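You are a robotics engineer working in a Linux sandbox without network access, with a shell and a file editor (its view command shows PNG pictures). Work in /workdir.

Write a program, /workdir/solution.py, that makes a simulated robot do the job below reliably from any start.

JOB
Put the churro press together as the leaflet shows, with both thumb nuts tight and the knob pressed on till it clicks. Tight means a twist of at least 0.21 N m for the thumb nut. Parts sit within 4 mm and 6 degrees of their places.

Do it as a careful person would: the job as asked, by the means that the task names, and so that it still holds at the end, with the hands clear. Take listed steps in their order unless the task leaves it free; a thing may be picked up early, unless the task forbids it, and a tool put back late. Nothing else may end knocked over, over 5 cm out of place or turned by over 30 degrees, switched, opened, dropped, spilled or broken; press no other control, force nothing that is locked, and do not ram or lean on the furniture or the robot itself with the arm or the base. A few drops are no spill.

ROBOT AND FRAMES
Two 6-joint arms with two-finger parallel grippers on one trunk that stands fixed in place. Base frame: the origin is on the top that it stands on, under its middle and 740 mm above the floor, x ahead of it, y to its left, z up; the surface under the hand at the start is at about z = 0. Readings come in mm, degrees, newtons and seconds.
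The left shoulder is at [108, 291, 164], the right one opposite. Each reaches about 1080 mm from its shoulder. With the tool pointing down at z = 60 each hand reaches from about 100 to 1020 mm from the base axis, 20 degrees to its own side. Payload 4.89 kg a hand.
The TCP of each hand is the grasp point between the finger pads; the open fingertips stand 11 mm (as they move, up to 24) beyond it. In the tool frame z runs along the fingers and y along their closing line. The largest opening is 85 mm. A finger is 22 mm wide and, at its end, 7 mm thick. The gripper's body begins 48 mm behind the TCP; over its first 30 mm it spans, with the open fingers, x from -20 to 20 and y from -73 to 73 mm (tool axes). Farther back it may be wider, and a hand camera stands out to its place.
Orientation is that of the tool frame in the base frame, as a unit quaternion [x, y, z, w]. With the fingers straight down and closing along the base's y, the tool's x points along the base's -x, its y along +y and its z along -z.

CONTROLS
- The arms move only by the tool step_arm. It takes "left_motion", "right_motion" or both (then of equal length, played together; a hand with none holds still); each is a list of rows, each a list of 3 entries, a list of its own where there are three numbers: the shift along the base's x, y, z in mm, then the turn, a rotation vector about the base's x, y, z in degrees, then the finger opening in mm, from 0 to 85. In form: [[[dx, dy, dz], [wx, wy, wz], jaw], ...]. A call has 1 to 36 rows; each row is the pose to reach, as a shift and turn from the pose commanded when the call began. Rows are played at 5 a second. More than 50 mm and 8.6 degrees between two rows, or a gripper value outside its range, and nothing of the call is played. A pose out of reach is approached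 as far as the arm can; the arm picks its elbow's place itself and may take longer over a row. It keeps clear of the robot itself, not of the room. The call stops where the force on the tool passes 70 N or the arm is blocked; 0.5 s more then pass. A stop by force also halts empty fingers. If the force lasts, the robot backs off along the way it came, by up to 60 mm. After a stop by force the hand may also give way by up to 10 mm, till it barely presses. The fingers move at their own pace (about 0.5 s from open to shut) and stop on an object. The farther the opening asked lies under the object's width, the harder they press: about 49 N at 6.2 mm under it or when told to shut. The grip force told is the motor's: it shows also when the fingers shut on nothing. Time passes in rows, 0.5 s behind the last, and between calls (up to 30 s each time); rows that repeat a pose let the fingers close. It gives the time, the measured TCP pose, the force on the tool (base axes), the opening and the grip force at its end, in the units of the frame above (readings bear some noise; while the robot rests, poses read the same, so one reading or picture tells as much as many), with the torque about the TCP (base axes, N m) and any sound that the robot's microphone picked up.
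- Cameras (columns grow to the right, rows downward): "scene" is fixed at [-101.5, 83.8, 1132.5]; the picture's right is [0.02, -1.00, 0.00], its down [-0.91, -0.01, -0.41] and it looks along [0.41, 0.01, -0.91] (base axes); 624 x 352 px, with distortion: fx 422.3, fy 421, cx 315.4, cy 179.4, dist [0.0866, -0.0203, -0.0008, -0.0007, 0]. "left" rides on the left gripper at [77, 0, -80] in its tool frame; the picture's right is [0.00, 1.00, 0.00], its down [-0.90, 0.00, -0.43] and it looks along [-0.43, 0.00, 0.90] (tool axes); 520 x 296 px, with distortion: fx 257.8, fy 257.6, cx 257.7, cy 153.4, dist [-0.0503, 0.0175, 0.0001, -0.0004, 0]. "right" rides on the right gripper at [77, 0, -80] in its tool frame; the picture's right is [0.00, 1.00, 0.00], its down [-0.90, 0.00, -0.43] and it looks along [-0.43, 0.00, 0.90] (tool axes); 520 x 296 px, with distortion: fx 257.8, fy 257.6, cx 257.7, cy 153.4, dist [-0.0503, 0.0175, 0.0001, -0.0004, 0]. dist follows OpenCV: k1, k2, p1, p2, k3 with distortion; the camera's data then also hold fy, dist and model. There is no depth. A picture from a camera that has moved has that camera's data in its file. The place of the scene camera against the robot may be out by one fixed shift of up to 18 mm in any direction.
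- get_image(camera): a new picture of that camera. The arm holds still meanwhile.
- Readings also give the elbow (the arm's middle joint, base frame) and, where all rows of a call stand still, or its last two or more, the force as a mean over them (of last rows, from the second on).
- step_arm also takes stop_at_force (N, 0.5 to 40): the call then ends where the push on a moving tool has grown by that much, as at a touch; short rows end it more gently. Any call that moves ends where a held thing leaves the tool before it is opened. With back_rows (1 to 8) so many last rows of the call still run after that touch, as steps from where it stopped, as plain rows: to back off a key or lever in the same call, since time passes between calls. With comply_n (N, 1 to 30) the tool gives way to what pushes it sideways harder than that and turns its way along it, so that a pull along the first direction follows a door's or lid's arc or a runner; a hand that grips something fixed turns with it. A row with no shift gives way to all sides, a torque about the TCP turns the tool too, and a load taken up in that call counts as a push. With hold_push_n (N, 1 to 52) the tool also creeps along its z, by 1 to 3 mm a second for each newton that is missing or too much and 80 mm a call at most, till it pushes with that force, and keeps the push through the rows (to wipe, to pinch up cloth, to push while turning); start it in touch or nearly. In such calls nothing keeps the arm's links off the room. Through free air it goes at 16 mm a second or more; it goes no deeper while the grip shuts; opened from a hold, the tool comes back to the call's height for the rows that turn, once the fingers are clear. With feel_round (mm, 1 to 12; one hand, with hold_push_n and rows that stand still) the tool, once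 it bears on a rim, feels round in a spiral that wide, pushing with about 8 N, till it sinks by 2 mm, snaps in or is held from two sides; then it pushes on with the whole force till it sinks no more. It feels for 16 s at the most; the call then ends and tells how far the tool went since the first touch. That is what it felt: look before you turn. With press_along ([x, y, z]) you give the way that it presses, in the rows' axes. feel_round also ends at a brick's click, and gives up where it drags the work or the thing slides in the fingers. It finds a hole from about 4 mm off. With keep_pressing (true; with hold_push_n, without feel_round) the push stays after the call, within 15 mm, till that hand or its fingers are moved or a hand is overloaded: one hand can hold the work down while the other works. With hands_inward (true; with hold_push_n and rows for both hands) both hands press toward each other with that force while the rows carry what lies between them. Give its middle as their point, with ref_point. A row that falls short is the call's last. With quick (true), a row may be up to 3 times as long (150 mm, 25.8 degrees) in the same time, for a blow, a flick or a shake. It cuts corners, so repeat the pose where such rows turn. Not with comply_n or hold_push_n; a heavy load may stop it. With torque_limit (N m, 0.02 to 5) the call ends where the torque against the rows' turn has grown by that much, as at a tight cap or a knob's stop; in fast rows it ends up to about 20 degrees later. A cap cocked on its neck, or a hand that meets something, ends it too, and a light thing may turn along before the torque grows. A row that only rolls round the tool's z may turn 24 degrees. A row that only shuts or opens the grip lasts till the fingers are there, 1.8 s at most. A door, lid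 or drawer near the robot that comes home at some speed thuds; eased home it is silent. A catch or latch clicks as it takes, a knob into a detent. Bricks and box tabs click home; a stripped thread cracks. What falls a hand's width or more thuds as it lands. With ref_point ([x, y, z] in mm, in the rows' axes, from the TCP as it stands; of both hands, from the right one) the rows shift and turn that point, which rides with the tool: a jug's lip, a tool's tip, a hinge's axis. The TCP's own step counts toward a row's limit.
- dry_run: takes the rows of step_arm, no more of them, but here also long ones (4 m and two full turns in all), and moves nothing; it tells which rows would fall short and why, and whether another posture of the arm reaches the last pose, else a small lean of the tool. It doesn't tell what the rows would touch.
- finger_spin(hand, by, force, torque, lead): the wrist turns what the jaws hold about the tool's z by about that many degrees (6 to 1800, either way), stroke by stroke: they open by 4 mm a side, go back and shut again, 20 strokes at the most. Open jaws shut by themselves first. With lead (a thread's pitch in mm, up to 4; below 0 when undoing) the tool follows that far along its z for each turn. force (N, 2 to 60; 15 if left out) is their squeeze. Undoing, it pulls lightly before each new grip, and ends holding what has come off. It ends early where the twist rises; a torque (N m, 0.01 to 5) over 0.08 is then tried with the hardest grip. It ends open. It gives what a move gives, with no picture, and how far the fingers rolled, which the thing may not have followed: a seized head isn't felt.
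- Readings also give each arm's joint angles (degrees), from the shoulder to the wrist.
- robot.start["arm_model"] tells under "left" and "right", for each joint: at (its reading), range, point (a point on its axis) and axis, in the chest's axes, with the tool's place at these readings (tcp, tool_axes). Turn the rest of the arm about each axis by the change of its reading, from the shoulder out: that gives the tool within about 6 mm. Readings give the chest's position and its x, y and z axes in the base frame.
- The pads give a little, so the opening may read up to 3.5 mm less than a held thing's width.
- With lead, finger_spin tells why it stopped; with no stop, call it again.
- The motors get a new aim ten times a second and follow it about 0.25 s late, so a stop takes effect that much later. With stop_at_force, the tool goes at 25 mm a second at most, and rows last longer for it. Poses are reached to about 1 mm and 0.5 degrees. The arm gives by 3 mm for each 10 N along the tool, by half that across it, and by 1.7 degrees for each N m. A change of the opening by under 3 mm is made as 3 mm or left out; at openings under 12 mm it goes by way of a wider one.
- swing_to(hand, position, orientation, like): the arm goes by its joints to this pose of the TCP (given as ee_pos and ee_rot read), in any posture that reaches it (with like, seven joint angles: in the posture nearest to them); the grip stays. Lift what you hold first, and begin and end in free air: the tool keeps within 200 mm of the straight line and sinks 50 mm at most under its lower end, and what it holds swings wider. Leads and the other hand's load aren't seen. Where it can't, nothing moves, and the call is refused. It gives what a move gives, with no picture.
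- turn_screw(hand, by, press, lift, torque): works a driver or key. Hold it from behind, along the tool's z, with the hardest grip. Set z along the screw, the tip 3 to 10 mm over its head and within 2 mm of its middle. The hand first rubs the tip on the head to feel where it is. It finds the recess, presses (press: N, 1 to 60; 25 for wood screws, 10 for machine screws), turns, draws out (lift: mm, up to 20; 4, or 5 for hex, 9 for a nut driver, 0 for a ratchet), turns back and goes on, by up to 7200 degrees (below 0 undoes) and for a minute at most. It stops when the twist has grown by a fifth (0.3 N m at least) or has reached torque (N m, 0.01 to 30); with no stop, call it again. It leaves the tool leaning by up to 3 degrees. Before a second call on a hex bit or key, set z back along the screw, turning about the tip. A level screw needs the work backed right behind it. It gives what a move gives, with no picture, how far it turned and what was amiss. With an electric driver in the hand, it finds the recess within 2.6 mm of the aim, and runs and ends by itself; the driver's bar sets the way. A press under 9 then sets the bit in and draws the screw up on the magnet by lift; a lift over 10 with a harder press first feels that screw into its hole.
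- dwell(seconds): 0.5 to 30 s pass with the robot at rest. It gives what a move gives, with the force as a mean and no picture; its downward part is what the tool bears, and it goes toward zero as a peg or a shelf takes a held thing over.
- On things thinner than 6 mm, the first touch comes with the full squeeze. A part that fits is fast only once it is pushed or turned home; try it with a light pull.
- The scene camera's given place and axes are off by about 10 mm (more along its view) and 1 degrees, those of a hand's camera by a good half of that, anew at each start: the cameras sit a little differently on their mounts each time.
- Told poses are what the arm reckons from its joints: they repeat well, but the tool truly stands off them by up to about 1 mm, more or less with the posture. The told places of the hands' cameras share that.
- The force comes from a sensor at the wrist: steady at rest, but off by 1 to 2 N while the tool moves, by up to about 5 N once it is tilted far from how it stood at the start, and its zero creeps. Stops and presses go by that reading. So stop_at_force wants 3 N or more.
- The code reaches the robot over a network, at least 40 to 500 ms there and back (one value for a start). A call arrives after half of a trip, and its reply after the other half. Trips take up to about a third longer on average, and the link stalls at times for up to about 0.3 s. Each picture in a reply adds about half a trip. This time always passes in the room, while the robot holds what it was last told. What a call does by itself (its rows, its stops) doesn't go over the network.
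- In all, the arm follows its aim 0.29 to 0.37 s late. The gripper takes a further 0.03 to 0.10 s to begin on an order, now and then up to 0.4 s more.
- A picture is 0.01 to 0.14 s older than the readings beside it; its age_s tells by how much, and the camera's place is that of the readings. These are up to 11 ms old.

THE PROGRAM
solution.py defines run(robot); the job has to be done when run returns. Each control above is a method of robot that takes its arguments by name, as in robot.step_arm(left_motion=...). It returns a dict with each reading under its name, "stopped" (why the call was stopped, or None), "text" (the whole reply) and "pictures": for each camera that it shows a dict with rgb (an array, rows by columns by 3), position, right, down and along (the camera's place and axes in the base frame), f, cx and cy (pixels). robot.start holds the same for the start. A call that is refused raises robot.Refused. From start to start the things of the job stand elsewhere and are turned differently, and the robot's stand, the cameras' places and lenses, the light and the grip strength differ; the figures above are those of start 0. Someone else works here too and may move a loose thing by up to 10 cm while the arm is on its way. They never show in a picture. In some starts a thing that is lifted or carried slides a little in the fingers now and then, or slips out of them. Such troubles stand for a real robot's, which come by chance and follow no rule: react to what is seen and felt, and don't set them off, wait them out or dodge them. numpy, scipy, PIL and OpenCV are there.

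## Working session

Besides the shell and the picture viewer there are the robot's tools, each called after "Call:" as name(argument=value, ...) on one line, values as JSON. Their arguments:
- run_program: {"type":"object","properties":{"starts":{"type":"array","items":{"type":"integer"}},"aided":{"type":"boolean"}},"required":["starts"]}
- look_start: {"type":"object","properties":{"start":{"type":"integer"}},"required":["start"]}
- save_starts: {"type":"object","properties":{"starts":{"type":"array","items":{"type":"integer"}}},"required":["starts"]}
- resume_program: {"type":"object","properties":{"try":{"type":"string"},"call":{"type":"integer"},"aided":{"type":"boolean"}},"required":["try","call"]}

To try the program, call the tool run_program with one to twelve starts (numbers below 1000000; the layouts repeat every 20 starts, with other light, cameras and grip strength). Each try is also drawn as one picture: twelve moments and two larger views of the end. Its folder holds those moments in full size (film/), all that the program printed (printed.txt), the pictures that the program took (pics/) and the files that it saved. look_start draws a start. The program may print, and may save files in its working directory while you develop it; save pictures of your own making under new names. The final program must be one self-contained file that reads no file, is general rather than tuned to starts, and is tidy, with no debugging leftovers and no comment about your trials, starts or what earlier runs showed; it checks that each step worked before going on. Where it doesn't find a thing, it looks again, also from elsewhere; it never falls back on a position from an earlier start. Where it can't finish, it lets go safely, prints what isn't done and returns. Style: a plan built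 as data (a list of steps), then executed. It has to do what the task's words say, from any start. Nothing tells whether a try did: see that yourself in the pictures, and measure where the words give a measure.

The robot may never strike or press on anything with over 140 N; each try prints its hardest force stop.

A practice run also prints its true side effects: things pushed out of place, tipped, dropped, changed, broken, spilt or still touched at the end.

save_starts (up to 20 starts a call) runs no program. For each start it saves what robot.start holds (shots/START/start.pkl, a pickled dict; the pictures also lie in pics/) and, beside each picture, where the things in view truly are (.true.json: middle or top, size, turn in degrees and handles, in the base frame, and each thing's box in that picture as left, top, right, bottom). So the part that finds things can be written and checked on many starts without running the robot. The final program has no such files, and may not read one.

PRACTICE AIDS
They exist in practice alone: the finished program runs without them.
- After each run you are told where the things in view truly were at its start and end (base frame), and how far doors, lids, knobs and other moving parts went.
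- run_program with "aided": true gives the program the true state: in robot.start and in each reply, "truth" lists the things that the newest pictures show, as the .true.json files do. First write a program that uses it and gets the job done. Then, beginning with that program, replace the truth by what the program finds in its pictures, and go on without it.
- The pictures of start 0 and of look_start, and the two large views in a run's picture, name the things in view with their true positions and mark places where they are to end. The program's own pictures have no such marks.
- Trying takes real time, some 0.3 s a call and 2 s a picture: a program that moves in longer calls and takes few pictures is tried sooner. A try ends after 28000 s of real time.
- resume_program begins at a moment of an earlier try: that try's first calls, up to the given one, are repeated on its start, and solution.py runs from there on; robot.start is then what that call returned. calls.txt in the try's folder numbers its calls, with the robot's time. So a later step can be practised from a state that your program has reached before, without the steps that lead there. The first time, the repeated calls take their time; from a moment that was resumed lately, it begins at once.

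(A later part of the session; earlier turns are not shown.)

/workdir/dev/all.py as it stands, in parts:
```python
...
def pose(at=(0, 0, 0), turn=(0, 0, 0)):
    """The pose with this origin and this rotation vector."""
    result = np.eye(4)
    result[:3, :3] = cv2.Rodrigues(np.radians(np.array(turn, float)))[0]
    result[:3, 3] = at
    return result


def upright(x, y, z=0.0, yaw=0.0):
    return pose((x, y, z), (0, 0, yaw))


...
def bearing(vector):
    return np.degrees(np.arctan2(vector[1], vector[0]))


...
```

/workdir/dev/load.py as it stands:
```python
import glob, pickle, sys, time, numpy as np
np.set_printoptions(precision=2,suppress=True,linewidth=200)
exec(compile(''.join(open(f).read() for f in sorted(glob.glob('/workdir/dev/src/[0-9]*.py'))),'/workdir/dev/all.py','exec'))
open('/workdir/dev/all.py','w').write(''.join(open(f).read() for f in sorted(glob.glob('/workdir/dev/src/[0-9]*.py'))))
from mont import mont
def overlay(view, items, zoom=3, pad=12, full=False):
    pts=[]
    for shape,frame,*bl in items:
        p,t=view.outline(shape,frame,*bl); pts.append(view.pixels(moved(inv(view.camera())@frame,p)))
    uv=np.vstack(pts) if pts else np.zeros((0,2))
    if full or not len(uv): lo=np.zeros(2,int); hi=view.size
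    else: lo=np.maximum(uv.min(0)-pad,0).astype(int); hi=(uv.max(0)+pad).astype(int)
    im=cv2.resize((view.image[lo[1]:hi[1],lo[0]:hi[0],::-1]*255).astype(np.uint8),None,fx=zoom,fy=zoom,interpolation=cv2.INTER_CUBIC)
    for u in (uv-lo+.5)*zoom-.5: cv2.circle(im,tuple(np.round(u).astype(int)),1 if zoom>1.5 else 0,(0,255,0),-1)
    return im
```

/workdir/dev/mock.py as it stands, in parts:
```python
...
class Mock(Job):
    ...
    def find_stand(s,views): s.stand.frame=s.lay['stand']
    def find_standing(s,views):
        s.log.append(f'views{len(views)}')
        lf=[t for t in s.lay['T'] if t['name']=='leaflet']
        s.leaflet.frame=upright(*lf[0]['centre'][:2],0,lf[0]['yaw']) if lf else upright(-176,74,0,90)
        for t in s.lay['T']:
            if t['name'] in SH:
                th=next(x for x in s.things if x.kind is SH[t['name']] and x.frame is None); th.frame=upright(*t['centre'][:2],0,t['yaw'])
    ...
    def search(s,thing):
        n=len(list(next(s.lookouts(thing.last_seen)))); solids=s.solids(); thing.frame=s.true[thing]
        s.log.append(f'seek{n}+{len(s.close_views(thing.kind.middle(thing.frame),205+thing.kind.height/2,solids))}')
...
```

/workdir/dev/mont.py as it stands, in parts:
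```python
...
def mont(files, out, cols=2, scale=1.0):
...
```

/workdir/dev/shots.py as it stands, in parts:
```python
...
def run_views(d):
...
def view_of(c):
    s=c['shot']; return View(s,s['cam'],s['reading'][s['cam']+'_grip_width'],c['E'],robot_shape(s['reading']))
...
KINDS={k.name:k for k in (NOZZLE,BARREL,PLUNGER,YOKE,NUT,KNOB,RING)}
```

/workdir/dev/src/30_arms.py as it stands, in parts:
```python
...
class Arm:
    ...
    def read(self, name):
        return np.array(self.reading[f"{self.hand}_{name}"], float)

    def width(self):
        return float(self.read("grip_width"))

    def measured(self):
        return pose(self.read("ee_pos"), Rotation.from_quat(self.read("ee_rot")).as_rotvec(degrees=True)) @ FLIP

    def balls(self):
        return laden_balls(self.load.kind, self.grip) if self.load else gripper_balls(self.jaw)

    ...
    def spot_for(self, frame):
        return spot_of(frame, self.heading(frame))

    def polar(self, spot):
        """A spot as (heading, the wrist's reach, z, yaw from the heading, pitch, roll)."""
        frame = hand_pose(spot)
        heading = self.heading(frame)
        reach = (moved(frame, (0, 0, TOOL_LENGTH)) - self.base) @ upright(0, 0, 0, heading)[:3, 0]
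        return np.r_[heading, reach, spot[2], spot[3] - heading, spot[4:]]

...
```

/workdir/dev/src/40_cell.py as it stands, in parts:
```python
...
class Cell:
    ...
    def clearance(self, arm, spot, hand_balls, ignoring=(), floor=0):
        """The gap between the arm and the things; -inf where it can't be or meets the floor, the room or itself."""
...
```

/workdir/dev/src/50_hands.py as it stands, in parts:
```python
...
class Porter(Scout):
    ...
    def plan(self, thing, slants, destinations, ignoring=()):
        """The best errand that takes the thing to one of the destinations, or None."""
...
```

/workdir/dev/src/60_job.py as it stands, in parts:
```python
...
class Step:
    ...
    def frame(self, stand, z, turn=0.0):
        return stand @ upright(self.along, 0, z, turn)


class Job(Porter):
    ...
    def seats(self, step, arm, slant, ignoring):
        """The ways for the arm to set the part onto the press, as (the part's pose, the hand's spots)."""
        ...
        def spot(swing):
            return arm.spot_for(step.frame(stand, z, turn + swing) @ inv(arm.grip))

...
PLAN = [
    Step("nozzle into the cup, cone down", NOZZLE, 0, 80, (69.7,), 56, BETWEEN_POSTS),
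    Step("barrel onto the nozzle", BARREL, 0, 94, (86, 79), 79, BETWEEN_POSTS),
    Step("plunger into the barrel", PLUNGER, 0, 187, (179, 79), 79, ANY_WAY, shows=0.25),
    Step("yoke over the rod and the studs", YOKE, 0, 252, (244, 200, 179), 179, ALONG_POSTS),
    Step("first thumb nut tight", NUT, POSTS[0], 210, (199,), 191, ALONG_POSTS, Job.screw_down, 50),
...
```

Call:
run_program(starts=[0,1,4,5,6,7], aided=true)

```text
start 0: the program ran to its end; ended at 1079 s after 465 calls; force stops 0; side effects: none; picture: runs/027_start0/film.png
truly, at the start (base frame, mm): star nozzle middle [288.0, 293.0, 12.0], turned 153.0 degrees; press barrel middle [307.0, -115.0, 50.0], turned 32.0 degrees; plunger middle [304.0, 215.0, 83.0], turned -88.0 degrees; yoke bar middle [15.0, -195.0, 6.0], turned -138.0 degrees; thumb nut middle [250.0, -255.0, 8.0], turned 95.0 degrees; thumb nut middle [377.0, 12.0, 8.0], turned -134.0 degrees; plunger knob middle [104.0, -47.0, 17.0], turned 132.0 degrees; leaflet middle [546.0, 27.0, 133.0], turned -92.0 degrees
truly, at the end (base frame, mm): press barrel middle [260.0, 50.0, 129.0], turned 24.0 degrees; plunger middle [260.0, 50.0, 162.0], turned -82.0 degrees; yoke bar middle [260.0, 50.0, 185.0], turned -90.0 degrees; thumb nut middle [260.0, -2.0, 199.0], turned 60.0 degrees; thumb nut middle [260.0, 102.0, 199.0], turned -100.0 degrees; plunger knob middle [260.0, 50.0, 247.0], turned -108.0 degrees; wooden ring middle [180.0, 220.0, 10.0], turned -90.0 degrees
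Setback: the plunger slipped out of the fingers
Setback: the plunger is not to be seen in its place
 done 7

start 1: the program ran to its end; ended at 3309 s after 1310 calls; force stops 0; side effects: none; picture: runs/027_start1/film.png
truly, at the start (base frame, mm): star nozzle middle [359.0, 283.0, 12.0], turned -67.0 degrees; press barrel middle [409.0, 440.0, 50.0], turned 29.0 degrees; plunger middle [118.0, 278.0, 83.0], turned -24.0 degrees; yoke bar middle [484.0, 130.0, 6.0], turned -121.0 degrees; thumb nut middle [252.0, 197.0, 8.0], turned -141.0 degrees; thumb nut middle [412.0, -120.0, 8.0], turned -131.0 degrees; leaflet middle [659.0, 141.0, 133.0], turned -86.0 degrees
truly, at the end (base frame, mm): press barrel middle [360.0, 151.0, 129.0], turned -111.0 degrees; plunger middle [360.0, 150.0, 162.0], turned -19.0 degrees; yoke bar middle [360.0, 150.0, 185.0], turned 89.0 degrees; thumb nut middle [360.0, 98.0, 199.0], turned 132.0 degrees; thumb nut middle [360.0, 202.0, 199.0], turned -80.0 degrees; plunger knob middle [360.0, 150.0, 247.0], turned -66.0 degrees
Setback: the barrel slipped out of the fingers
Setback: the barrel is not where it was
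Setback: the barrel slipped out of the fingers
Setback: the barrel is not where it was
Setback: the yoke slipped out of the fingers
Setback: the knob slipped out of the fingers
Setback: the knob is not where it was
Setback: the fingers missed the knob
Setback: the right arm stopped in row 2 (right hand): the held thing left the tool; the commanded pose is now the measured one
Setback: the fingers missed the knob
Setback: the knob slipped out of the fingers
 done 7

start 4: the program ran to its end; ended at 1464 s after 462 calls; force stops 0; side effects: none; picture: runs/027_start4/film.png
truly, at the start (base frame, mm): star nozzle middle [243.0, 123.0, 12.0], turned -93.0 degrees; press barrel middle [426.0, 467.0, 50.0], turned 60.0 degrees; plunger middle [515.0, 181.0, 83.0], turned -139.0 degrees; yoke bar middle [187.0, -311.0, 6.0], turned -161.0 degrees; thumb nut middle [254.0, -105.0, 8.0], turned -11.0 degrees; thumb nut middle [459.0, -112.0, 8.0], turned -125.0 degrees; plunger knob middle [390.0, -200.0, 17.0], turned -119.0 degrees; wooden ring middle [280.0, 220.0, 10.0], turned -90.0 degrees; leaflet middle [664.0, 0.0, 133.0], turned -92.0 degrees
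truly, at the end (base frame, mm): star nozzle middle [360.0, 50.0, 68.0], turned 164.0 degrees; press barrel middle [360.0, 49.0, 129.0], turned -24.0 degrees; plunger middle [441.0, 253.0, 14.0], turned 24.0 degrees; yoke bar middle [187.0, -311.0, 6.0], turned -161.0 degrees; thumb nut middle [254.0, -105.0, 8.0], turned -11.0 degrees; thumb nut middle [459.0, -112.0, 8.0], turned -125.0 degrees; plunger knob middle [390.0, -200.0, 17.0], turned -119.0 degrees
Setback: the nozzle slipped out of the fingers
Setback: the nozzle slipped out of the fingers
Setback: the plunger slipped out of the fingers
Setback: the plunger slipped out of the fingers
Setback: the plunger is not where it was
Setback: the plunger is not where it was
Setback: the plunger is not where it was
Setback: the plunger is not where it was
Stopping: the plunger is nowhere to be seen. Not done: plunger into the barrel; yoke over the rod and the studs; first thumb nut tight; second thumb nut tight; knob pressed onto the rod
 done 2

start 5: the program ran to its end; ended at 2028 s after 755 calls; force stops 0; side effects: none; picture: runs/027_start5/film.png
truly, at the start (base frame, mm): star nozzle middle [351.0, 528.0, 12.0], turned -1.0 degrees; press barrel middle [167.0, 170.0, 50.0], turned 152.0 degrees; plunger middle [166.0, 322.0, 83.0], turned -5.0 degrees; yoke bar middle [162.0, -97.0, 6.0], turned -70.0 degrees; thumb nut middle [202.0, -210.0, 8.0], turned 32.0 degrees; thumb nut middle [438.0, -10.0, 8.0], turned -60.0 degrees; plunger knob middle [196.0, 82.0, 17.0], turned 13.0 degrees; leaflet middle [643.0, 100.0, 133.0], turned -95.0 degrees
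truly, at the end (base frame, mm): press barrel middle [360.0, 100.0, 129.0], turned 126.0 degrees; plunger middle [360.0, 100.0, 162.0], turned -66.0 degrees; yoke bar middle [360.0, 100.0, 185.0], turned -90.0 degrees; thumb nut middle [279.0, -99.0, 8.0], turned 13.0 degrees; thumb nut middle [438.0, -10.0, 8.0], turned -60.0 degrees
Setback: the nozzle is not to be seen in its place
Setback: the barrel is not to be seen in its place
Setback: the plunger is not to be seen in its place
Setback: the thumb nut slipped out of the fingers
Setback: the thumb nut slipped out of the fingers
Setback: the thumb nut slipped out of the fingers
Stopping: too many attempts failed. Not done: first thumb nut tight; second thumb nut tight; knob pressed onto the rod
 done 4

start 6: the program ran to its end; ended at 993 s after 455 calls; force stops 0; side effects: none; picture: runs/027_start6/film.png
truly, at the start (base frame, mm): star nozzle middle [87.0, 204.0, 12.0], turned -145.0 degrees; press barrel middle [215.0, 48.0, 50.0], turned 3.0 degrees; yoke bar middle [352.0, -308.0, 6.0], turned -31.0 degrees; thumb nut middle [438.0, 87.0, 8.0], turned -154.0 degrees; thumb nut middle [213.0, -89.0, 8.0], turned 90.0 degrees; plunger knob middle [269.0, -148.0, 17.0], turned -6.0 degrees; leaflet middle [590.0, 87.0, 133.0], turned -90.0 degrees
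truly, at the end (base frame, mm): star nozzle middle [310.0, 101.0, 68.0], turned -178.0 degrees; press barrel middle [310.0, 101.0, 129.0], turned -2.0 degrees; plunger middle [310.0, 100.0, 162.0], turned -23.0 degrees; yoke bar middle [310.0, 100.0, 185.0], turned 90.0 degrees; thumb nut middle [310.0, 152.0, 199.0], turned -117.0 degrees; thumb nut middle [310.0, 48.0, 199.0], turned 105.0 degrees; plunger knob middle [310.0, 100.0, 247.0], turned 2.0 degrees; wooden ring middle [230.0, 270.0, 10.0], turned -90.0 degrees
Setback: the barrel is not where it was
Setback: the plunger is not to be seen in its place
Setback: the thumb nut is not where it was
 done 7

start 7: the program ran to its end; ended at 1075 s after 461 calls; force stops 0; side effects: none; picture: runs/027_start7/film.png
truly, at the start (base frame, mm): press barrel middle [148.0, 154.0, 50.0], turned -107.0 degrees; plunger middle [251.0, 350.0, 83.0], turned 148.0 degrees; yoke bar middle [315.0, -125.0, 6.0], turned 34.0 degrees; thumb nut middle [398.0, 6.0, 8.0], turned 69.0 degrees; thumb nut middle [534.0, -64.0, 8.0], turned -7.0 degrees; plunger knob middle [218.0, -30.0, 17.0], turned -27.0 degrees; leaflet middle [610.0, 195.0, 133.0], turned -87.0 degrees; wooden ring middle [230.0, 270.0, 10.0], turned -90.0 degrees
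truly, at the end (base frame, mm): press barrel middle [311.0, 100.0, 129.0], turned -126.0 degrees; plunger middle [310.0, 100.0, 162.0], turned 132.0 degrees; yoke bar middle [311.0, 100.0, 185.0], turned 90.0 degrees; thumb nut middle [310.0, 152.0, 199.0], turned 83.0 degrees; thumb nut middle [310.0, 48.0, 199.0], turned -24.0 degrees; plunger knob middle [310.0, 100.0, 247.0], turned -27.0 degrees
Setback: the plunger is not to be seen in its place
Setback: the thumb nut slipped out of the fingers
 done 7
```

```bash
cd /workdir/runs; grep -v "^  #" 027_start4/log.txt | awk '/Done: barrel/{f=1} f' | cut -c1-170 | head -70
```

```text
Done: barrel onto the nozzle
PLAN plunger left turn 345 slant 0 goal [359.8  50.1  79.2] y-44.9 l0.0 park 0 
   rec plunger [514.6 181.3   0. ] y0.0 l0.0 merit 0.74 n119
SIGHT plunger err [-0.4  0.3 -0.5] tilt 0 yaw -139.0 
   rec plunger [515.3 181.3   0. ] y0.0 l0.0 merit 0.74 n134
SIGHT plunger err [ 0.3  0.3 -0.5] tilt 0 yaw -139.0 
   rec plunger [515.4 181.    0. ] y0.0 l0.0 merit 0.73 n157
SIGHT plunger err [ 0.4  0.  -0.5] tilt 0 yaw -139.0 
LOSE plunger [515.4 181.   82.5]
   fit plunger [514.9 180.5  44.7] y-14.9 l0.2 merit 0.72 n124
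   fit plunger [514.9 180.5  44.6] y-14.9 l0.2 merit 0.72 n124
   fit plunger [515.  180.5  44.6] y-14.9 l0.5 merit 0.73 n124
CHECK_GRIP [  -0.4    0.2 -140.2] y-0.0 l0.1 nominal -139.7 lean 0 err [-0.2  0.3 -0.4] tilt 0 yaw -139.0 
INSERT plunger into the barrel -135
Setback: the plunger slipped out of the fingers
LOSE plunger [493.  154.6 199.2]
   rec wooden ring [280.  219.5   0. ] y0.0 l0.0 merit 0.80 n194
   rec yoke [ 186.6 -310.6    0. ] y18.9 l0.0 merit 0.00 n0
   rec thumb nut [ 458.8 -112.1    0. ] y0.0 l0.0 merit 0.66 n35
   rec thumb nut [ 253.7 -104.7    0. ] y0.0 l0.0 merit 0.75 n36
   rec knob [ 390.3 -200.9    0. ] y0.0 l0.0 merit 0.77 n17
   idn plunger 3 views [496.6 160.9   0. ] y0.0 l0.0 merit 0.73 n266
FIND_LYING plunger 3 views [496.6 160.9   0. ] y0.0 l0.0 err [-0.4 -0.1 -0.5] tilt 0 yaw -138.0 [61s]
PLAN plunger left turn 345 slant 0 goal [359.8  50.1  79.2] y0.1 l0.0 park 0 
   rec plunger [496.8 161.3   0. ] y0.0 l0.0 merit 0.73 n120
SIGHT plunger err [-0.2  0.3 -0.5] tilt 0 yaw -138.0 
   rec plunger [496.7 161.2   0. ] y0.0 l0.0 merit 0.72 n135
SIGHT plunger err [-0.3  0.2 -0.5] tilt 0 yaw -138.0 
   rec plunger [496.7 161.1   0. ] y0.0 l0.0 merit 0.75 n152
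SIGHT plunger err [-0.3  0.1 -0.5] tilt 0 yaw -138.0 
LOSE plunger [496.7 161.1  82.5]
   fit plunger [496.6 161.1  44.7] y-14.9 l0.5 merit 0.74 n124
   fit plunger [496.6 161.2  44.6] y-14.9 l0.5 merit 0.74 n124
   fit plunger [496.7 161.1  44.7] y-14.9 l0.6 merit 0.73 n125
CHECK_GRIP [  -0.8    0.2 -140. ] y-0.0 l0.2 nominal -139.7 lean 0 err [0.3 0.6 0.2] tilt 0 yaw -138.0 
INSERT plunger into the barrel -90
Setback: the plunger slipped out of the fingers
LOSE plunger [472.  134.5 241.9]
   rec wooden ring [280.2 220.    0. ] y0.0 l0.0 merit 0.62 n202
   rec yoke [ 186.6 -310.6    0. ] y18.9 l0.0 merit 0.00 n0
   rec thumb nut [ 458.7 -111.9    0. ] y0.0 l0.0 merit 0.62 n31
   rec thumb nut [ 253.9 -104.5    0. ] y0.0 l0.0 merit 0.77 n36
   rec knob [ 390.3 -200.7    0. ] y0.0 l0.0 merit 0.73 n24
   idn plunger 3 views [415.1 169.6  22.6] y-23.1 l96.0 merit 0.54 n248
FIND_LYING plunger 3 views [415.1 169.6  22.6] y-23.1 l96.0 err [  1.7  -0.2 -10. ] tilt 88 yaw -113.0 [62s]
PLAN plunger right turn 180 slant -55 goal [439.5 250.3   0. ] y-69.5 l0.0 park 19 
   rec plunger [412.4 169.7  22.6] y-24.7 l96.0 merit 0.41 n57
SIGHT plunger err [ -0.1   1.9 -10. ] tilt 88 yaw -113.0 
   rec plunger [411.7 171.4  22.6] y-21.9 l96.0 merit 0.55 n143
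SIGHT plunger err [ -2.4  -0.1 -10. ] tilt 88 yaw -113.0 
   rec plunger [411.5 171.3  22.6] y-22.5 l96.0 merit 0.37 n66
LOSE plunger [335.6 201.9  14. ]
Setback: the plunger is not where it was
   rec wooden ring [279.8 219.9   0. ] y0.0 l0.0 merit 0.71 n289
   rec yoke [ 186.6 -310.6    0. ] y18.9 l0.0 merit 0.00 n0
   rec thumb nut [ 459.1 -111.8    0. ] y0.0 l0.0 merit 0.00 n0
   rec thumb nut [ 253.5 -104.7    0. ] y0.0 l0.0 merit 0.71 n33
   rec knob [ 390.2 -201.2    0. ] y0.0 l0.0 merit 0.76 n24
   idn plunger 3 views [415.2 169.2  22.6] y-23.2 l96.0 merit 0.56 n248
FIND_LYING plunger 3 views [415.2 169.2  22.6] y-23.2 l96.0 err [  1.8  -0.5 -10. ] tilt 88 yaw -113.0 [58s]
PLAN plunger left turn 180 slant -85 goal [521.2 242.7  22.6] y174.7 l96.0 park 0 
   rec plunger [414.7 169.1  22.6] y-22.7 l96.0 merit 0.57 n87
SIGHT plunger err [  1.   -1.2 -10. ] tilt 88 yaw -113.0 
   rec plunger [413.2 171.2  22.6] y-22.2 l96.0 merit 0.67 n129
SIGHT plunger err [ -0.8   0.1 -10. ] tilt 88 yaw -113.0 
   rec plunger [413.1 170.6  22.6] y-22.2 l96.0 merit 0.70 n83
SIGHT plunger err [ -0.9  -0.3 -10. ] tilt 88 yaw -113.0 
LOSE plunger [337.1 201.7  14. ]
   fit plunger [412.9 170.8  67.2] y154.6 l96.9 merit 0.82 n56
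   fit plunger [412.6 170.9  62.4] y161.6 l95.2 merit 0.84 n54
```

```bash
cd /workdir/runs; grep -v "^  #" 027_start5/log.txt | awk '/Done: yoke/{f=1} f' | grep -v "^   " | cut -c1-150 | head -90
```

```text
Done: yoke over the rod and the studs
PLAN thumb nut left turn 300 slant 0 goal [359.3  48.2 199.5] y-90.1 l0.0 park 0 
SIGHT thumb nut err [-0.1 -0.5 -0.5] tilt 0 yaw 32.0 
SIGHT thumb nut err [-0.6 -0.1 -0.5] tilt 0 yaw 32.0 
SIGHT thumb nut err [-0.5  0.  -0.5] tilt 0 yaw 32.0 
LOSE thumb nut [ 201.5 -210.     7.5]
CHECK_GRIP [  0.7  -0.  -27.9] y-0.0 l0.0 nominal -27.9 lean 0 err [-0.1  0.5 -0.4] tilt 0 yaw 32.0 
INSERT first thumb nut tight -180
Setback: the thumb nut slipped out of the fingers
LOSE thumb nut [300.1 -95.8 103.4]
FIND_LYING thumb nut 3 views [ 294.1 -106.6    0. ] y0.0 l0.0 err [ 0.1  0.4 -0.5] tilt 0 yaw 38.0 [17s]
PLAN thumb nut none [6s]
PLAN thumb nut left turn 270 slant -5 goal [279.1 -99.7   0. ] y-53.4 l0.0 park 0 [10s]
SIGHT thumb nut err [-0.1  0.3 -0.5] tilt 0 yaw 38.0 
SIGHT thumb nut err [ 0.3  0.3 -0.5] tilt 0 yaw 38.0 
SIGHT thumb nut err [ 0.1  0.3 -0.5] tilt 0 yaw 38.0 
LOSE thumb nut [ 294.1 -106.7    7.5]
CHECK_GRIP [  1.5   0.1 -28.7] y0.0 l5.0 nominal -27.9 lean 0 err [-0.4 -0.2 -0.1] tilt 0 yaw 39.0 
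PUT_DOWN [279.1 -99.7   0. ] y-53.4 l0.0
CHECK_GRIP [  1.5   0.1 -28.7] y0.0 l5.0 nominal -27.9 lean 0 err [ 0.3  0.3 -0.1] tilt 1 yaw 75.0 
PLAN thumb nut none [5s]
PLAN thumb nut left turn 315 slant -5 goal [279.1 -99.7   0. ] y-53.4 l0.0 park 0 [10s]
SIGHT thumb nut err [-0.   0.6 -0.5] tilt 0 yaw 75.0 
SIGHT thumb nut err [ 0.1  0.6 -0.5] tilt 0 yaw 75.0 
SIGHT thumb nut err [-0.1  0.9 -0.5] tilt 0 yaw 75.0 
LOSE thumb nut [278.9 -99.1   7.5]
CHECK_GRIP [  1.8   0.  -28. ] y0.0 l5.0 nominal -27.9 lean 0 err [-0.3  0.2  0.4] tilt 0 yaw 75.0 
PUT_DOWN [279.1 -99.7   0. ] y-53.4 l0.0
CHECK_GRIP [  1.9   0.  -28.1] y0.0 l5.0 nominal -27.9 lean 0 err [-0.8  0.1  0.2] tilt 0 yaw 120.0 
PLAN thumb nut none [5s]
PLAN thumb nut left turn 315 slant -5 goal [279.1 -99.7   0. ] y-53.4 l0.0 park 0 [9s]
SIGHT thumb nut err [-0.4 -0.  -0.5] tilt 0 yaw 120.0 
SIGHT thumb nut err [-0.1  0.2 -0.5] tilt 0 yaw 120.0 
SIGHT thumb nut err [ 0.  -0.  -0.5] tilt 0 yaw 120.0 
LOSE thumb nut [ 279.  -100.     7.5]
CHECK_GRIP [  1.8  -0.  -28.5] y-0.0 l5.0 nominal -27.9 lean 0 err [ 0.   0.3 -1. ] tilt 0 yaw 120.0 
PUT_DOWN [279.1 -99.7   0. ] y-53.4 l0.0
CHECK_GRIP [  1.7  -0.  -28.3] y-0.0 l5.0 nominal -27.9 lean 0 err [-0.5  0.3 -0.2] tilt 0 yaw 165.0 
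PLAN thumb nut none [5s]
PLAN thumb nut left turn 315 slant -5 goal [279.1 -99.7   0. ] y-53.4 l0.0 park 0 [9s]
SIGHT thumb nut err [-0.9 -0.  -0.5] tilt 0 yaw 165.0 
SIGHT thumb nut err [-0.7  0.6 -0.5] tilt 0 yaw 165.0 
SIGHT thumb nut err [-0.7  0.3 -0.5] tilt 0 yaw 165.0 
LOSE thumb nut [279.3 -99.7   7.5]
CHECK_GRIP [  2.1  -0.1 -28.4] y0.0 l5.0 nominal -27.9 lean 0 err [ 0.3 -0.5  0.2] tilt 0 yaw 164.0 
PUT_DOWN [279.1 -99.7   0. ] y-53.4 l0.0
CHECK_GRIP [  1.9  -0.1 -28.2] y0.0 l5.0 nominal -27.9 lean 0 err [-0.5 -0.1 -0.5] tilt 0 yaw -151.0 
PLAN thumb nut none [5s]
PLAN thumb nut left turn 315 slant -5 goal [279.1 -99.7   0. ] y-53.4 l0.0 park 0 [10s]
SIGHT thumb nut err [-0.3  0.6 -0.5] tilt 0 yaw -150.0 
SIGHT thumb nut err [-0.1  0.5 -0.5] tilt 0 yaw -150.0 
SIGHT thumb nut err [ 0.1  0.3 -0.5] tilt 0 yaw -150.0 
LOSE thumb nut [279.1 -99.7   7.5]
CHECK_GRIP [  1.8  -0.1 -29.2] y0.0 l5.0 nominal -27.9 lean 0 err [-0.2 -0.5 -0.9] tilt 0 yaw -147.0 
PUT_DOWN [279.1 -99.7   0. ] y-53.4 l0.0
CHECK_GRIP [  1.5   0.1 -28.7] y0.0 l5.0 nominal -27.9 lean 0 err [ 0.1  0.  -0.4] tilt 0 yaw -102.0 
PLAN thumb nut none [5s]
PLAN thumb nut left turn 315 slant -5 goal [279.1 -99.7   0. ] y-53.4 l0.0 park 0 [11s]
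SIGHT thumb nut err [-0.2  0.6 -0.5] tilt 0 yaw -102.0 
SIGHT thumb nut err [ 0.   0.4 -0.5] tilt 0 yaw -102.0 
SIGHT thumb nut err [-0.1  0.4 -0.5] tilt 0 yaw -102.0 
LOSE thumb nut [278.9 -99.6   7.5]
CHECK_GRIP [  1.4   0.1 -28.6] y0.0 l5.0 nominal -27.9 lean 0 err [-0.  -0.2 -0.8] tilt 0 yaw -102.0 
PUT_DOWN [279.1 -99.7   0. ] y-53.4 l0.0
CHECK_GRIP [  1.4   0.1 -28.6] y0.0 l5.0 nominal -27.9 lean 0 err [-0.3  0.7  0.1] tilt 0 yaw -61.0 
PLAN thumb nut none [5s]
PLAN thumb nut left turn 315 slant -5 goal [279.1 -99.7   0. ] y-53.4 l0.0 park 0 [10s]
SIGHT thumb nut err [-0.8 -0.4 -0.5] tilt 0 yaw -61.0 
SIGHT thumb nut err [-0.7 -0.5 -0.5] tilt 0 yaw -61.0 
SIGHT thumb nut err [-0.7 -0.3 -0.5] tilt 0 yaw -61.0 
LOSE thumb nut [279.3 -99.3   7.5]
CHECK_GRIP [  1.4  -0.  -27.5] y0.0 l5.0 nominal -27.9 lean 0 err [-0.8  0.4  0.3] tilt 0 yaw -61.0 
PUT_DOWN [279.1 -99.7   0. ] y-53.4 l0.0
CHECK_GRIP [  1.4  -0.  -27.5] y-0.0 l5.0 nominal -27.9 lean 0 err [-0.1  0.2 -0.5] tilt 0 yaw -16.0 
PLAN thumb nut none [6s]
PLAN thumb nut left turn 315 slant -5 goal [279.1 -99.7   0. ] y-53.4 l0.0 park 0 [9s]
SIGHT thumb nut err [-0.2  0.1 -0.5] tilt 0 yaw -15.0 
SIGHT thumb nut err [ 0.1  0.1 -0.5] tilt 0 yaw -15.0 
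SIGHT thumb nut err [-0.2  0.2 -0.5] tilt 0 yaw -15.0 
LOSE thumb nut [278.8 -99.8   7.5]
CHECK_GRIP [  1.7   0.1 -28.4] y0.0 l5.0 nominal -27.9 lean 0 err [-0.3  0.4  0.1] tilt 1 yaw -16.0 
PUT_DOWN [279.1 -99.7   0. ] y-53.4 l0.0
CHECK_GRIP [  1.7   0.1 -28.3] y-0.0 l5.0 nominal -27.9 lean 0 err [-0.1 -0.1 -0. ] tilt 1 yaw 29.0 
PLAN thumb nut none [6s]
PLAN thumb nut left turn 315 slant -5 goal [279.1 -99.7   0. ] y-53.4 l0.0 park 0 [9s]
SIGHT thumb nut err [-1.1  0.7 -0.5] tilt 0 yaw 29.0 
SIGHT thumb nut err [-0.9  0.4 -0.5] tilt 0 yaw 29.0 
SIGHT thumb nut err [-0.9  0.6 -0.5] tilt 0 yaw 29.0 
LOSE thumb nut [279.1 -99.4   7.5]
CHECK_GRIP [  1.7   0.1 -28.1] y-0.0 l5.0 nominal -27.9 lean 0 err [-0.6  0.3  0. ] tilt 0 yaw 29.0 
```

```bash
cd /workdir/dev; cat > s5.py <<'EOF'
from mock import *
shots=pickle.load(open('/workdir/runs/027_start5/shots.pkl','rb'))
m=Mock(5); m.find_stand(None); m.find_standing([])
for st,th in zip(PLAN[:4],m.parts): th.frame=st.frame(m.stand.frame,st.seat); th.fixed=True
r=shots[-1]['reading']
for a in m.arms:
    a.reading=r; a.spot=a.spot_for(a.measured()); a.jaw=a.width(); print(a.hand,a.spot,a.polar(a.spot),m.clearance(a,a.spot,a.balls()))
m.arms[0].spot[2]=235; m.arms[0].stand=m.stand.frame
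nut=min(m.parts[4:6],key=lambda t:t.frame[1,3]); nut.frame=upright(279,-99.5)
for a in m.arms: print(a.hand,[(bearing(g[:,0]).round(),s[1]) for g,s in m.seats(PLAN[4],a,0,[nut])])
R,P=m.route,m.parking
def route(arm,*a,**k):
    o=R(arm,*a,**k)
    if sys._getframe(1).f_code.co_name=='plan': print(' route',arm.hand,a[1].round(),o is not None)
    return o
def parking(arm,*a,**k): o=P(arm,*a,**k); print(' park',o if o is None else len(o)); return o
m.route,m.parking=route,parking
print(m.plan(nut,(0,),partial(m.seats,PLAN[4])))
EOF
python s5.py 2>&1 | cut -c1-200 | head -50
```

```text
left [279.4  -99.7   58.9  -53.64  -5.07   0.13] [-53.44 569.61  58.9   -0.19  -5.07   0.13] 33.51696123045146
right [-236.2   -81.1   500.3    52.36    0.1    -0.31] [113.97 430.85 500.3  -61.61   0.1   -0.31] 36.18093491660872
left [(np.float64(-90.0), array([ 358.82,   48.89,  227.38, -139.93,    0.  ,    0.  ]))]
right [(np.float64(90.0), array([358.82,  48.89, 227.38,  40.07,   0.  ,   0.  ]))]
 route right [ 279. -100.  235.   30.    0.    0.] False
 route right [ 279. -100.  235.   45.    0.    0.] False
 route right [ 279. -100.  235.   15.    0.    0.] False
 route right [ 279. -100.  235.   60.    0.    0.] False
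 route right [ 279. -100.  235.    0.    0.    0.] False
 route right [ 279. -100.  235.   75.    0.    0.] False
 route right [ 279. -100.  235.  -15.    0.    0.] False
 route right [ 279. -100.  235.   90.    0.    0.] False
None
```

```bash
cd /workdir/runs; grep -v "^  #" 027_start4/log.txt | awk '/Done: barrel/{f=1} f' | tail -n +71 | grep -v "rec \(wooden\|yoke\|thumb\|knob\)" | cut -c1-140 | head -60
```

```text
   fit plunger [411.3 170.2  43.9] y-17.2 l78.4 merit 0.88 n56
CHECK_GRIP [ 64.1  -0.7 -42.7] y2.3 l67.4 nominal -139.7 lean 78 err [-0.1 -0.2 -8.5] tilt 88 yaw -113.0 
PUT_DOWN [521.2 242.7  22.6] y174.7 l96.0
   fit plunger [520.7 241.9  54.4] y162.5 l95.5 merit 0.81 n54
   fit plunger [521.4 242.5  52.9] y173.6 l97.5 merit 0.93 n57
   fit plunger [515.  242.9  72.6] y174.9 l106.8 merit 0.94 n56
CHECK_GRIP [ 64.7  -0.9 -42.7] y2.4 l69.1 nominal -139.7 lean 97 err [ 3.3 -0.4 -9.8] tilt 106 yaw -88.0 
LOSE plunger [439.8 250.1  10.4]
   idn plunger 3 views [512.7 244.8  22.6] y-4.6 l96.0 merit 0.62 n358
FIND_LYING plunger 3 views [512.7 244.8  22.6] y-4.6 l96.0 err [-1.1  0.4 -0. ] tilt 96 yaw -92.0 [59s]
PLAN plunger left turn 180 slant -65 goal [479.5 210.3   0. ] y50.0 l0.0 park 0 
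   rec plunger [512.6 244.8  22.6] y-3.6 l96.0 merit 0.31 n74
LOSE plunger [430.9 251.4  14. ]
Setback: the plunger is not where it was
   idn plunger 3 views [513.4 243.7  22.6] y-4.9 l96.0 merit 0.59 n373
FIND_LYING plunger 3 views [513.4 243.7  22.6] y-4.9 l96.0 err [-0.4 -0.2  0. ] tilt 96 yaw -92.0 [60s]
PLAN plunger left turn 180 slant -65 goal [479.5 210.3   0. ] y50.0 l0.0 park 0 
   rec plunger [512.5 243.7  22.6] y-4.3 l96.0 merit 0.27 n76
LOSE plunger [431.6 250.8  14. ]
Setback: the plunger is not where it was
   idn plunger 3 views [512.7 244.2  22.6] y-4.8 l96.0 merit 0.60 n366
FIND_LYING plunger 3 views [512.7 244.2  22.6] y-4.8 l96.0 err [-1.   0.1 -0. ] tilt 96 yaw -92.0 [56s]
PLAN plunger right turn 180 slant -85 goal [410.8 327.1  22.6] y-69.5 l96.0 park 17 
   rec plunger [511.6 245.1  22.6] y-3.2 l96.0 merit 0.59 n94
SIGHT plunger err [-2.3 -1.3 -0. ] tilt 96 yaw -92.0 
   rec plunger [512.2 244.8  22.6] y-4.5 l96.0 merit 0.69 n140
SIGHT plunger err [-1.6  0.3 -0. ] tilt 96 yaw -92.0 
   rec plunger [511.7 245.3  22.6] y-4.3 l96.0 merit 0.63 n90
SIGHT plunger err [-2.1  0.4 -0. ] tilt 96 yaw -92.0 
LOSE plunger [429.9 251.4  14. ]
   fit plunger [511.5 244.8  68.1] y175.5 l97.9 merit 0.88 n58
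   fit plunger [511.5 244.7  60.8] y174.6 l95.6 merit 0.91 n56
   fit plunger [513.  244.6  58.4] y172.4 l94.5 merit 0.90 n56
CHECK_GRIP [ 68.4  -0.2 -26.1] y-0.3 l84.7 nominal -139.7 lean 96 err [-2.5  0.5 -6.4] tilt 96 yaw -91.0 
PUT_DOWN [410.8 327.1  22.6] y-69.5 l96.0
   fit plunger [410.7 326.8  51.9] y-66.8 l94.0 merit 0.80 n56
   fit plunger [411.9 326.2   3.8] y-70.4 l94.9 merit 0.80 n75
   fit plunger [418.3 309.4  98.4] y-69.8 l134.1 merit 0.75 n75
CHECK_GRIP [ 68.2   0.3 -26.6] y0.1 l82.6 nominal -139.7 lean 94 err [ 0.5 -2.2 -3.7] tilt 97 yaw 24.0 
LOSE plunger [439.5 250.5   9.6]
   idn plunger 3 views [412.5 329.2  22.6] y110.1 l96.0 merit 0.60 n370
FIND_LYING plunger 3 views [412.5 329.2  22.6] y110.1 l96.0 err [-0.2 -0.8  0. ] tilt 96 yaw 24.0 [54s]
PLAN plunger left turn 180 slant -55 goal [439.5 250.3   0. ] y54.7 l0.0 park 0 
   rec plunger [412.5 329.9  22.6] y109.5 l96.0 merit 0.16 n64
LOSE plunger [440.8 252.2  14. ]
Setback: the plunger is not where it was
FIND_LYING plunger 3 views None [([441.0, 253.0, 14.0], 96)] [50s]
FIND_LYING plunger 6 views None [([441.0, 253.0, 14.0], 96)] [69s]
FIND_LYING plunger 16 views None [([441.0, 253.0, 14.0], 96)] [72s]
FIND_LYING plunger 16 views None [([441.0, 253.0, 14.0], 96)] [73s]
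FIND_LYING plunger 16 views None [([441.0, 253.0, 14.0], 96)] [68s]
FIND_LYING plunger 16 views None [([441.0, 253.0, 14.0], 96)] [71s]
FIND_LYING plunger 16 views None [([441.0, 253.0, 14.0], 96)] [74s]
Stopping: the plunger is nowhere to be seen. Not done: plunger into the barrel; yoke over the rod and the studs; first thumb nut tight; seco
```

```bash
cd /workdir/dev; cat shots.py; grep -n -B1 "rec plunger.*merit 0\.\(16\|27\|31\|37\|41\)" /workdir/runs/027_start4/log.txt | cut -c1-120; grep -v "^  #" /workdir/runs/027_start1/log.txt | grep -B2 -A1 "^Setback" | grep -v "^--" | cut -c1-150
```

```text
from data import *
import re
def run_views(d):
    S=pickle.load(open(f'/workdir/runs/{d}/shots.pkl','rb')); E={h:np.zeros(6) for h in A}; out=[]; lines=open(f'/workdir/runs/{d}/log.txt').read().split('\n'); cur=None
    for l in lines:
        m=re.match(r'CALIBRATE (\w+) \d+ \[(.*?)\].*merit (\S+)',l)
        if m and float(m[3])>.45: E=dict(E); E[m[1]]=np.array(m[2].split(),float)
        m=re.match(r'  #\d+ pic (\d+)',l)
        if m:
            s=S[int(m[1])]; cur=dict(i=int(m[1]),shot=s,E=E,lines=[],truth=s['truth']); out.append(cur)
        elif cur is not None: cur['lines'].append(l)
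    return out
def view_of(c):
    s=c['shot']; return View(s,s['cam'],s['reading'][s['cam']+'_grip_width'],c['E'],robot_shape(s['reading']))
def held(c):
    for l in c['lines']:
        if l.startswith('  #'): break
        if l.startswith('CHECK_GRIP'):
            n=[x for x in c['lines'] if x.startswith('REFINE')][0][7:].split(' [')[0]; return n,l
KINDS={k.name:k for k in (NOZZLE,BARREL,PLUNGER,YOKE,NUT,KNOB,RING)}
393-  #217 pic 72 right
394:   rec plunger [412.4 169.7  22.6] y-24.7 l96.0 merit 0.41 n57
--
403-  #223 pic 74 right
404:   rec plunger [411.5 171.3  22.6] y-22.5 l96.0 merit 0.37 n66
--
492-  #276 pic 92 left
493:   rec plunger [512.6 244.8  22.6] y-3.6 l96.0 merit 0.31 n74
--
518-  #291 pic 99 left
519:   rec plunger [512.5 243.7  22.6] y-4.3 l96.0 merit 0.27 n76
--
605-  #342 pic 117 left
606:   rec plunger [412.5 329.9  22.6] y109.5 l96.0 merit 0.16 n64
CHECK_GRIP [ -1.1  -0.  -86.4] y-0.0 l0.3 nominal -87.2 lean 0 err [-1.6  0.   0.7] tilt 0 yaw 29.0 
INSERT barrel onto the nozzle -145
Setback: the barrel slipped out of the fingers
LOSE barrel [539.6 308.1 175.4]
   rec barrel [486.5 314.4  25.4] y-134.2 l90.0 merit 0.34 n62
LOSE barrel [450.2 278.1  25.4]
Setback: the barrel is not where it was
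   rec wooden ring [281.  320.6   0. ] y0.0 l0.0 merit 0.66 n250
CHECK_GRIP [ -0.9   0.  -86.1] y-0.0 l0.0 nominal -87.2 lean 0 err [0.1 0.2 1.6] tilt 180 yaw -11.0 
INSERT barrel onto the nozzle -35
Setback: the barrel slipped out of the fingers
LOSE barrel [253.5  48.7 270.1]
   rec barrel [177.  175.7  25.4] y-100.2 l90.0 merit 0.32 n87
LOSE barrel [164.7 127.9  25.4]
Setback: the barrel is not where it was
   rec wooden ring [281.3 319.3   0. ] y0.0 l0.0 merit 0.88 n121
CHECK_GRIP [  0.1  -0.  -26.7] y-0.0 l0.0 nominal -26.2 lean 0 err [-0.3 -0.  -0.9] tilt 0 yaw -121.0 
INSERT yoke over the rod and the studs 0
Setback: the yoke slipped out of the fingers
LOSE yoke [469.2 133.3 250.7]
CHECK_GRIP [ -0.9   0.  -36.1] y-0.0 l0.0 nominal -37.1 lean 0 err [-0.5  1.4  1.4] tilt 0 yaw 8.0 
INSERT knob pressed onto the rod -135
Setback: the knob slipped out of the fingers
LOSE knob [335.6  -7.6 127.2]
   rec knob [317.7 -42.3  14.5] y89.0 l78.0 merit 0.18 n129
LOSE knob [315.3 -29.9  18. ]
Setback: the knob is not where it was
   rec wooden ring [281.2 319.5   0. ] y0.0 l0.0 merit 0.90 n56
SIGHT knob err [-3.1 -2.9 -1. ] tilt 99 yaw -84.0 
LOSE knob [310.9 -21.9  18. ]
Setback: the fingers missed the knob
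   rec wooden ring [280.9 320.4   0. ] y0.0 l0.0 merit 0.98 n11
   rec knob [326.4 -70.2   0. ] y37.6 l0.0 merit 0.50 n105
SIGHT knob err [-4.6 -6.2  0. ] tilt 180 yaw -73.0 
Setback: the right arm stopped in row 2 (right hand): the held thing left the tool; the commanded pose is now the measured one
PLAN knob right turn 330 slant 0 goal [360.1 150.5 232.3] y45.2 l0.0 park 0 
SIGHT knob err [-7.4 -2.5  0. ] tilt 180 yaw -76.0 
LOSE knob [325.6 -68.5  17. ]
Setback: the fingers missed the knob
   rec wooden ring [281.2 319.4   0. ] y0.0 l0.0 merit 0.94 n36
CHECK_GRIP [ -0.9  -0.  -37. ] y0.0 l0.0 nominal -37.1 lean 0 err [ 0.3  0.3 -0.1] tilt 0 yaw -120.0 
INSERT knob pressed onto the rod -45
Setback: the knob slipped out of the fingers
LOSE knob [330.3 -23.8 186.7]
```

```bash
cd /workdir/dev; cat >> shots.py <<'EOF'
def frame_of(line):
    m=re.search(r'\[(.*?)\] y(\S+) l(\S+)',line); p=np.array(m[1].split(),float); y,l=float(m[2]),float(m[3])
    return upright(*p,y+(180 if l>90 else 0))@pose(turn=(0,l,0))
def kind_in(line): return next(k for n,k in KINDS.items() if n in line)
def show(run,pics,tag='rec',zoom=1,k=0,full=True):
    V=run_views(run); ims=[]
    for i in pics:
        c=V[i]; ls=[l for l in c['lines'] if l.strip().startswith(tag)]
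        items=[(kind_in(ls[k]),frame_of(ls[k]))] if ls else []
        ims.append(overlay(view_of(c),items,zoom=zoom,full=full))
    return ims
EOF
cat mont.py | head -20; python - <<'EOF'
from shots import *
import re
L=open('/workdir/runs/027_start1/log.txt').read().split('\n')
p=[int(re.search(r'pic (\d+)',L[i-1])[1]) for i,l in enumerate(L) if re.search(r'rec (barrel|knob).*merit 0\.(34|32|18)',l) and 'pic' in L[i-1]]
print(p)
mont(show('027_start4',[72,92,117],zoom=1.3)+show('027_start1',p[:3],zoom=1.3))
EOF
```

```text
import sys, cv2, numpy as np
def mont(files, out, cols=2, scale=1.0):
    ims=[]
    for f in files:
        im = cv2.imread(f) if isinstance(f,str) else f
        im = cv2.resize(im,None,fx=scale,fy=scale,interpolation=cv2.INTER_CUBIC)
        if isinstance(f,str): cv2.putText(im,f.split('/')[-1],(4,14),0,0.5,(0,255,0),1)
        ims.append(im)
    h=max(i.shape[0] for i in ims); w=max(i.shape[1] for i in ims)
    rows=(len(ims)+cols-1)//cols
    M=np.zeros((rows*h,cols*w,3),np.uint8)
    for k,i in enumerate(ims):
        M[k//cols*h:k//cols*h+i.shape[0],k%cols*w:k%cols*w+i.shape[1]]=i
    cv2.imwrite(out,M)
if __name__=='__main__':
    mont(sys.argv[3:], '/workdir/work/m.png', int(sys.argv[1]), float(sys.argv[2]))
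[41, 78, 94, 140]Traceback (most recent call last):
  File "<stdin>", line 6, in <module>
TypeError: mont() missing 1 required positional argument: 'out'
```

View /workdir/work/m.png

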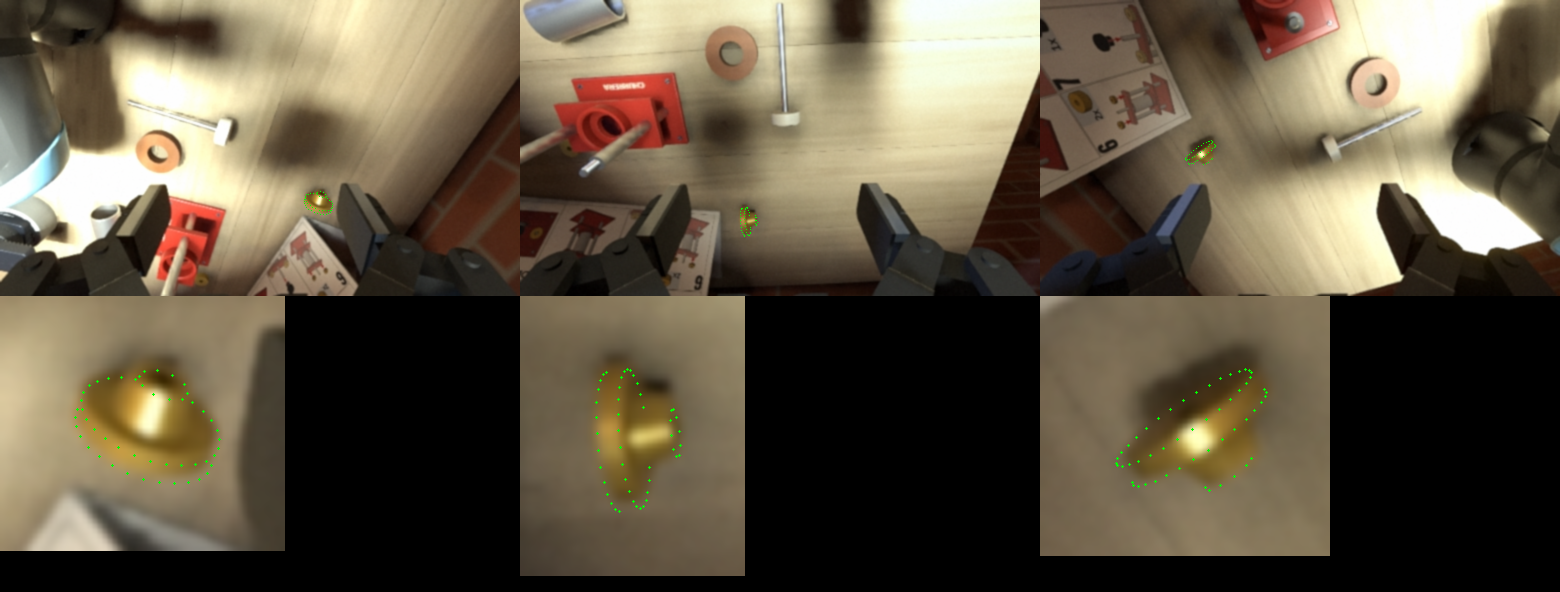

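```bash
cd /workdir/dev; echo "M='/workdir/work/m.png'" >> shots.py; python - <<'EOF'
from shots import *
mont(show('027_start4',[72,92,117],zoom=1)+show('027_start1',[41,78,94],zoom=1),M,3)
EOF
```

```text
(no output)
```

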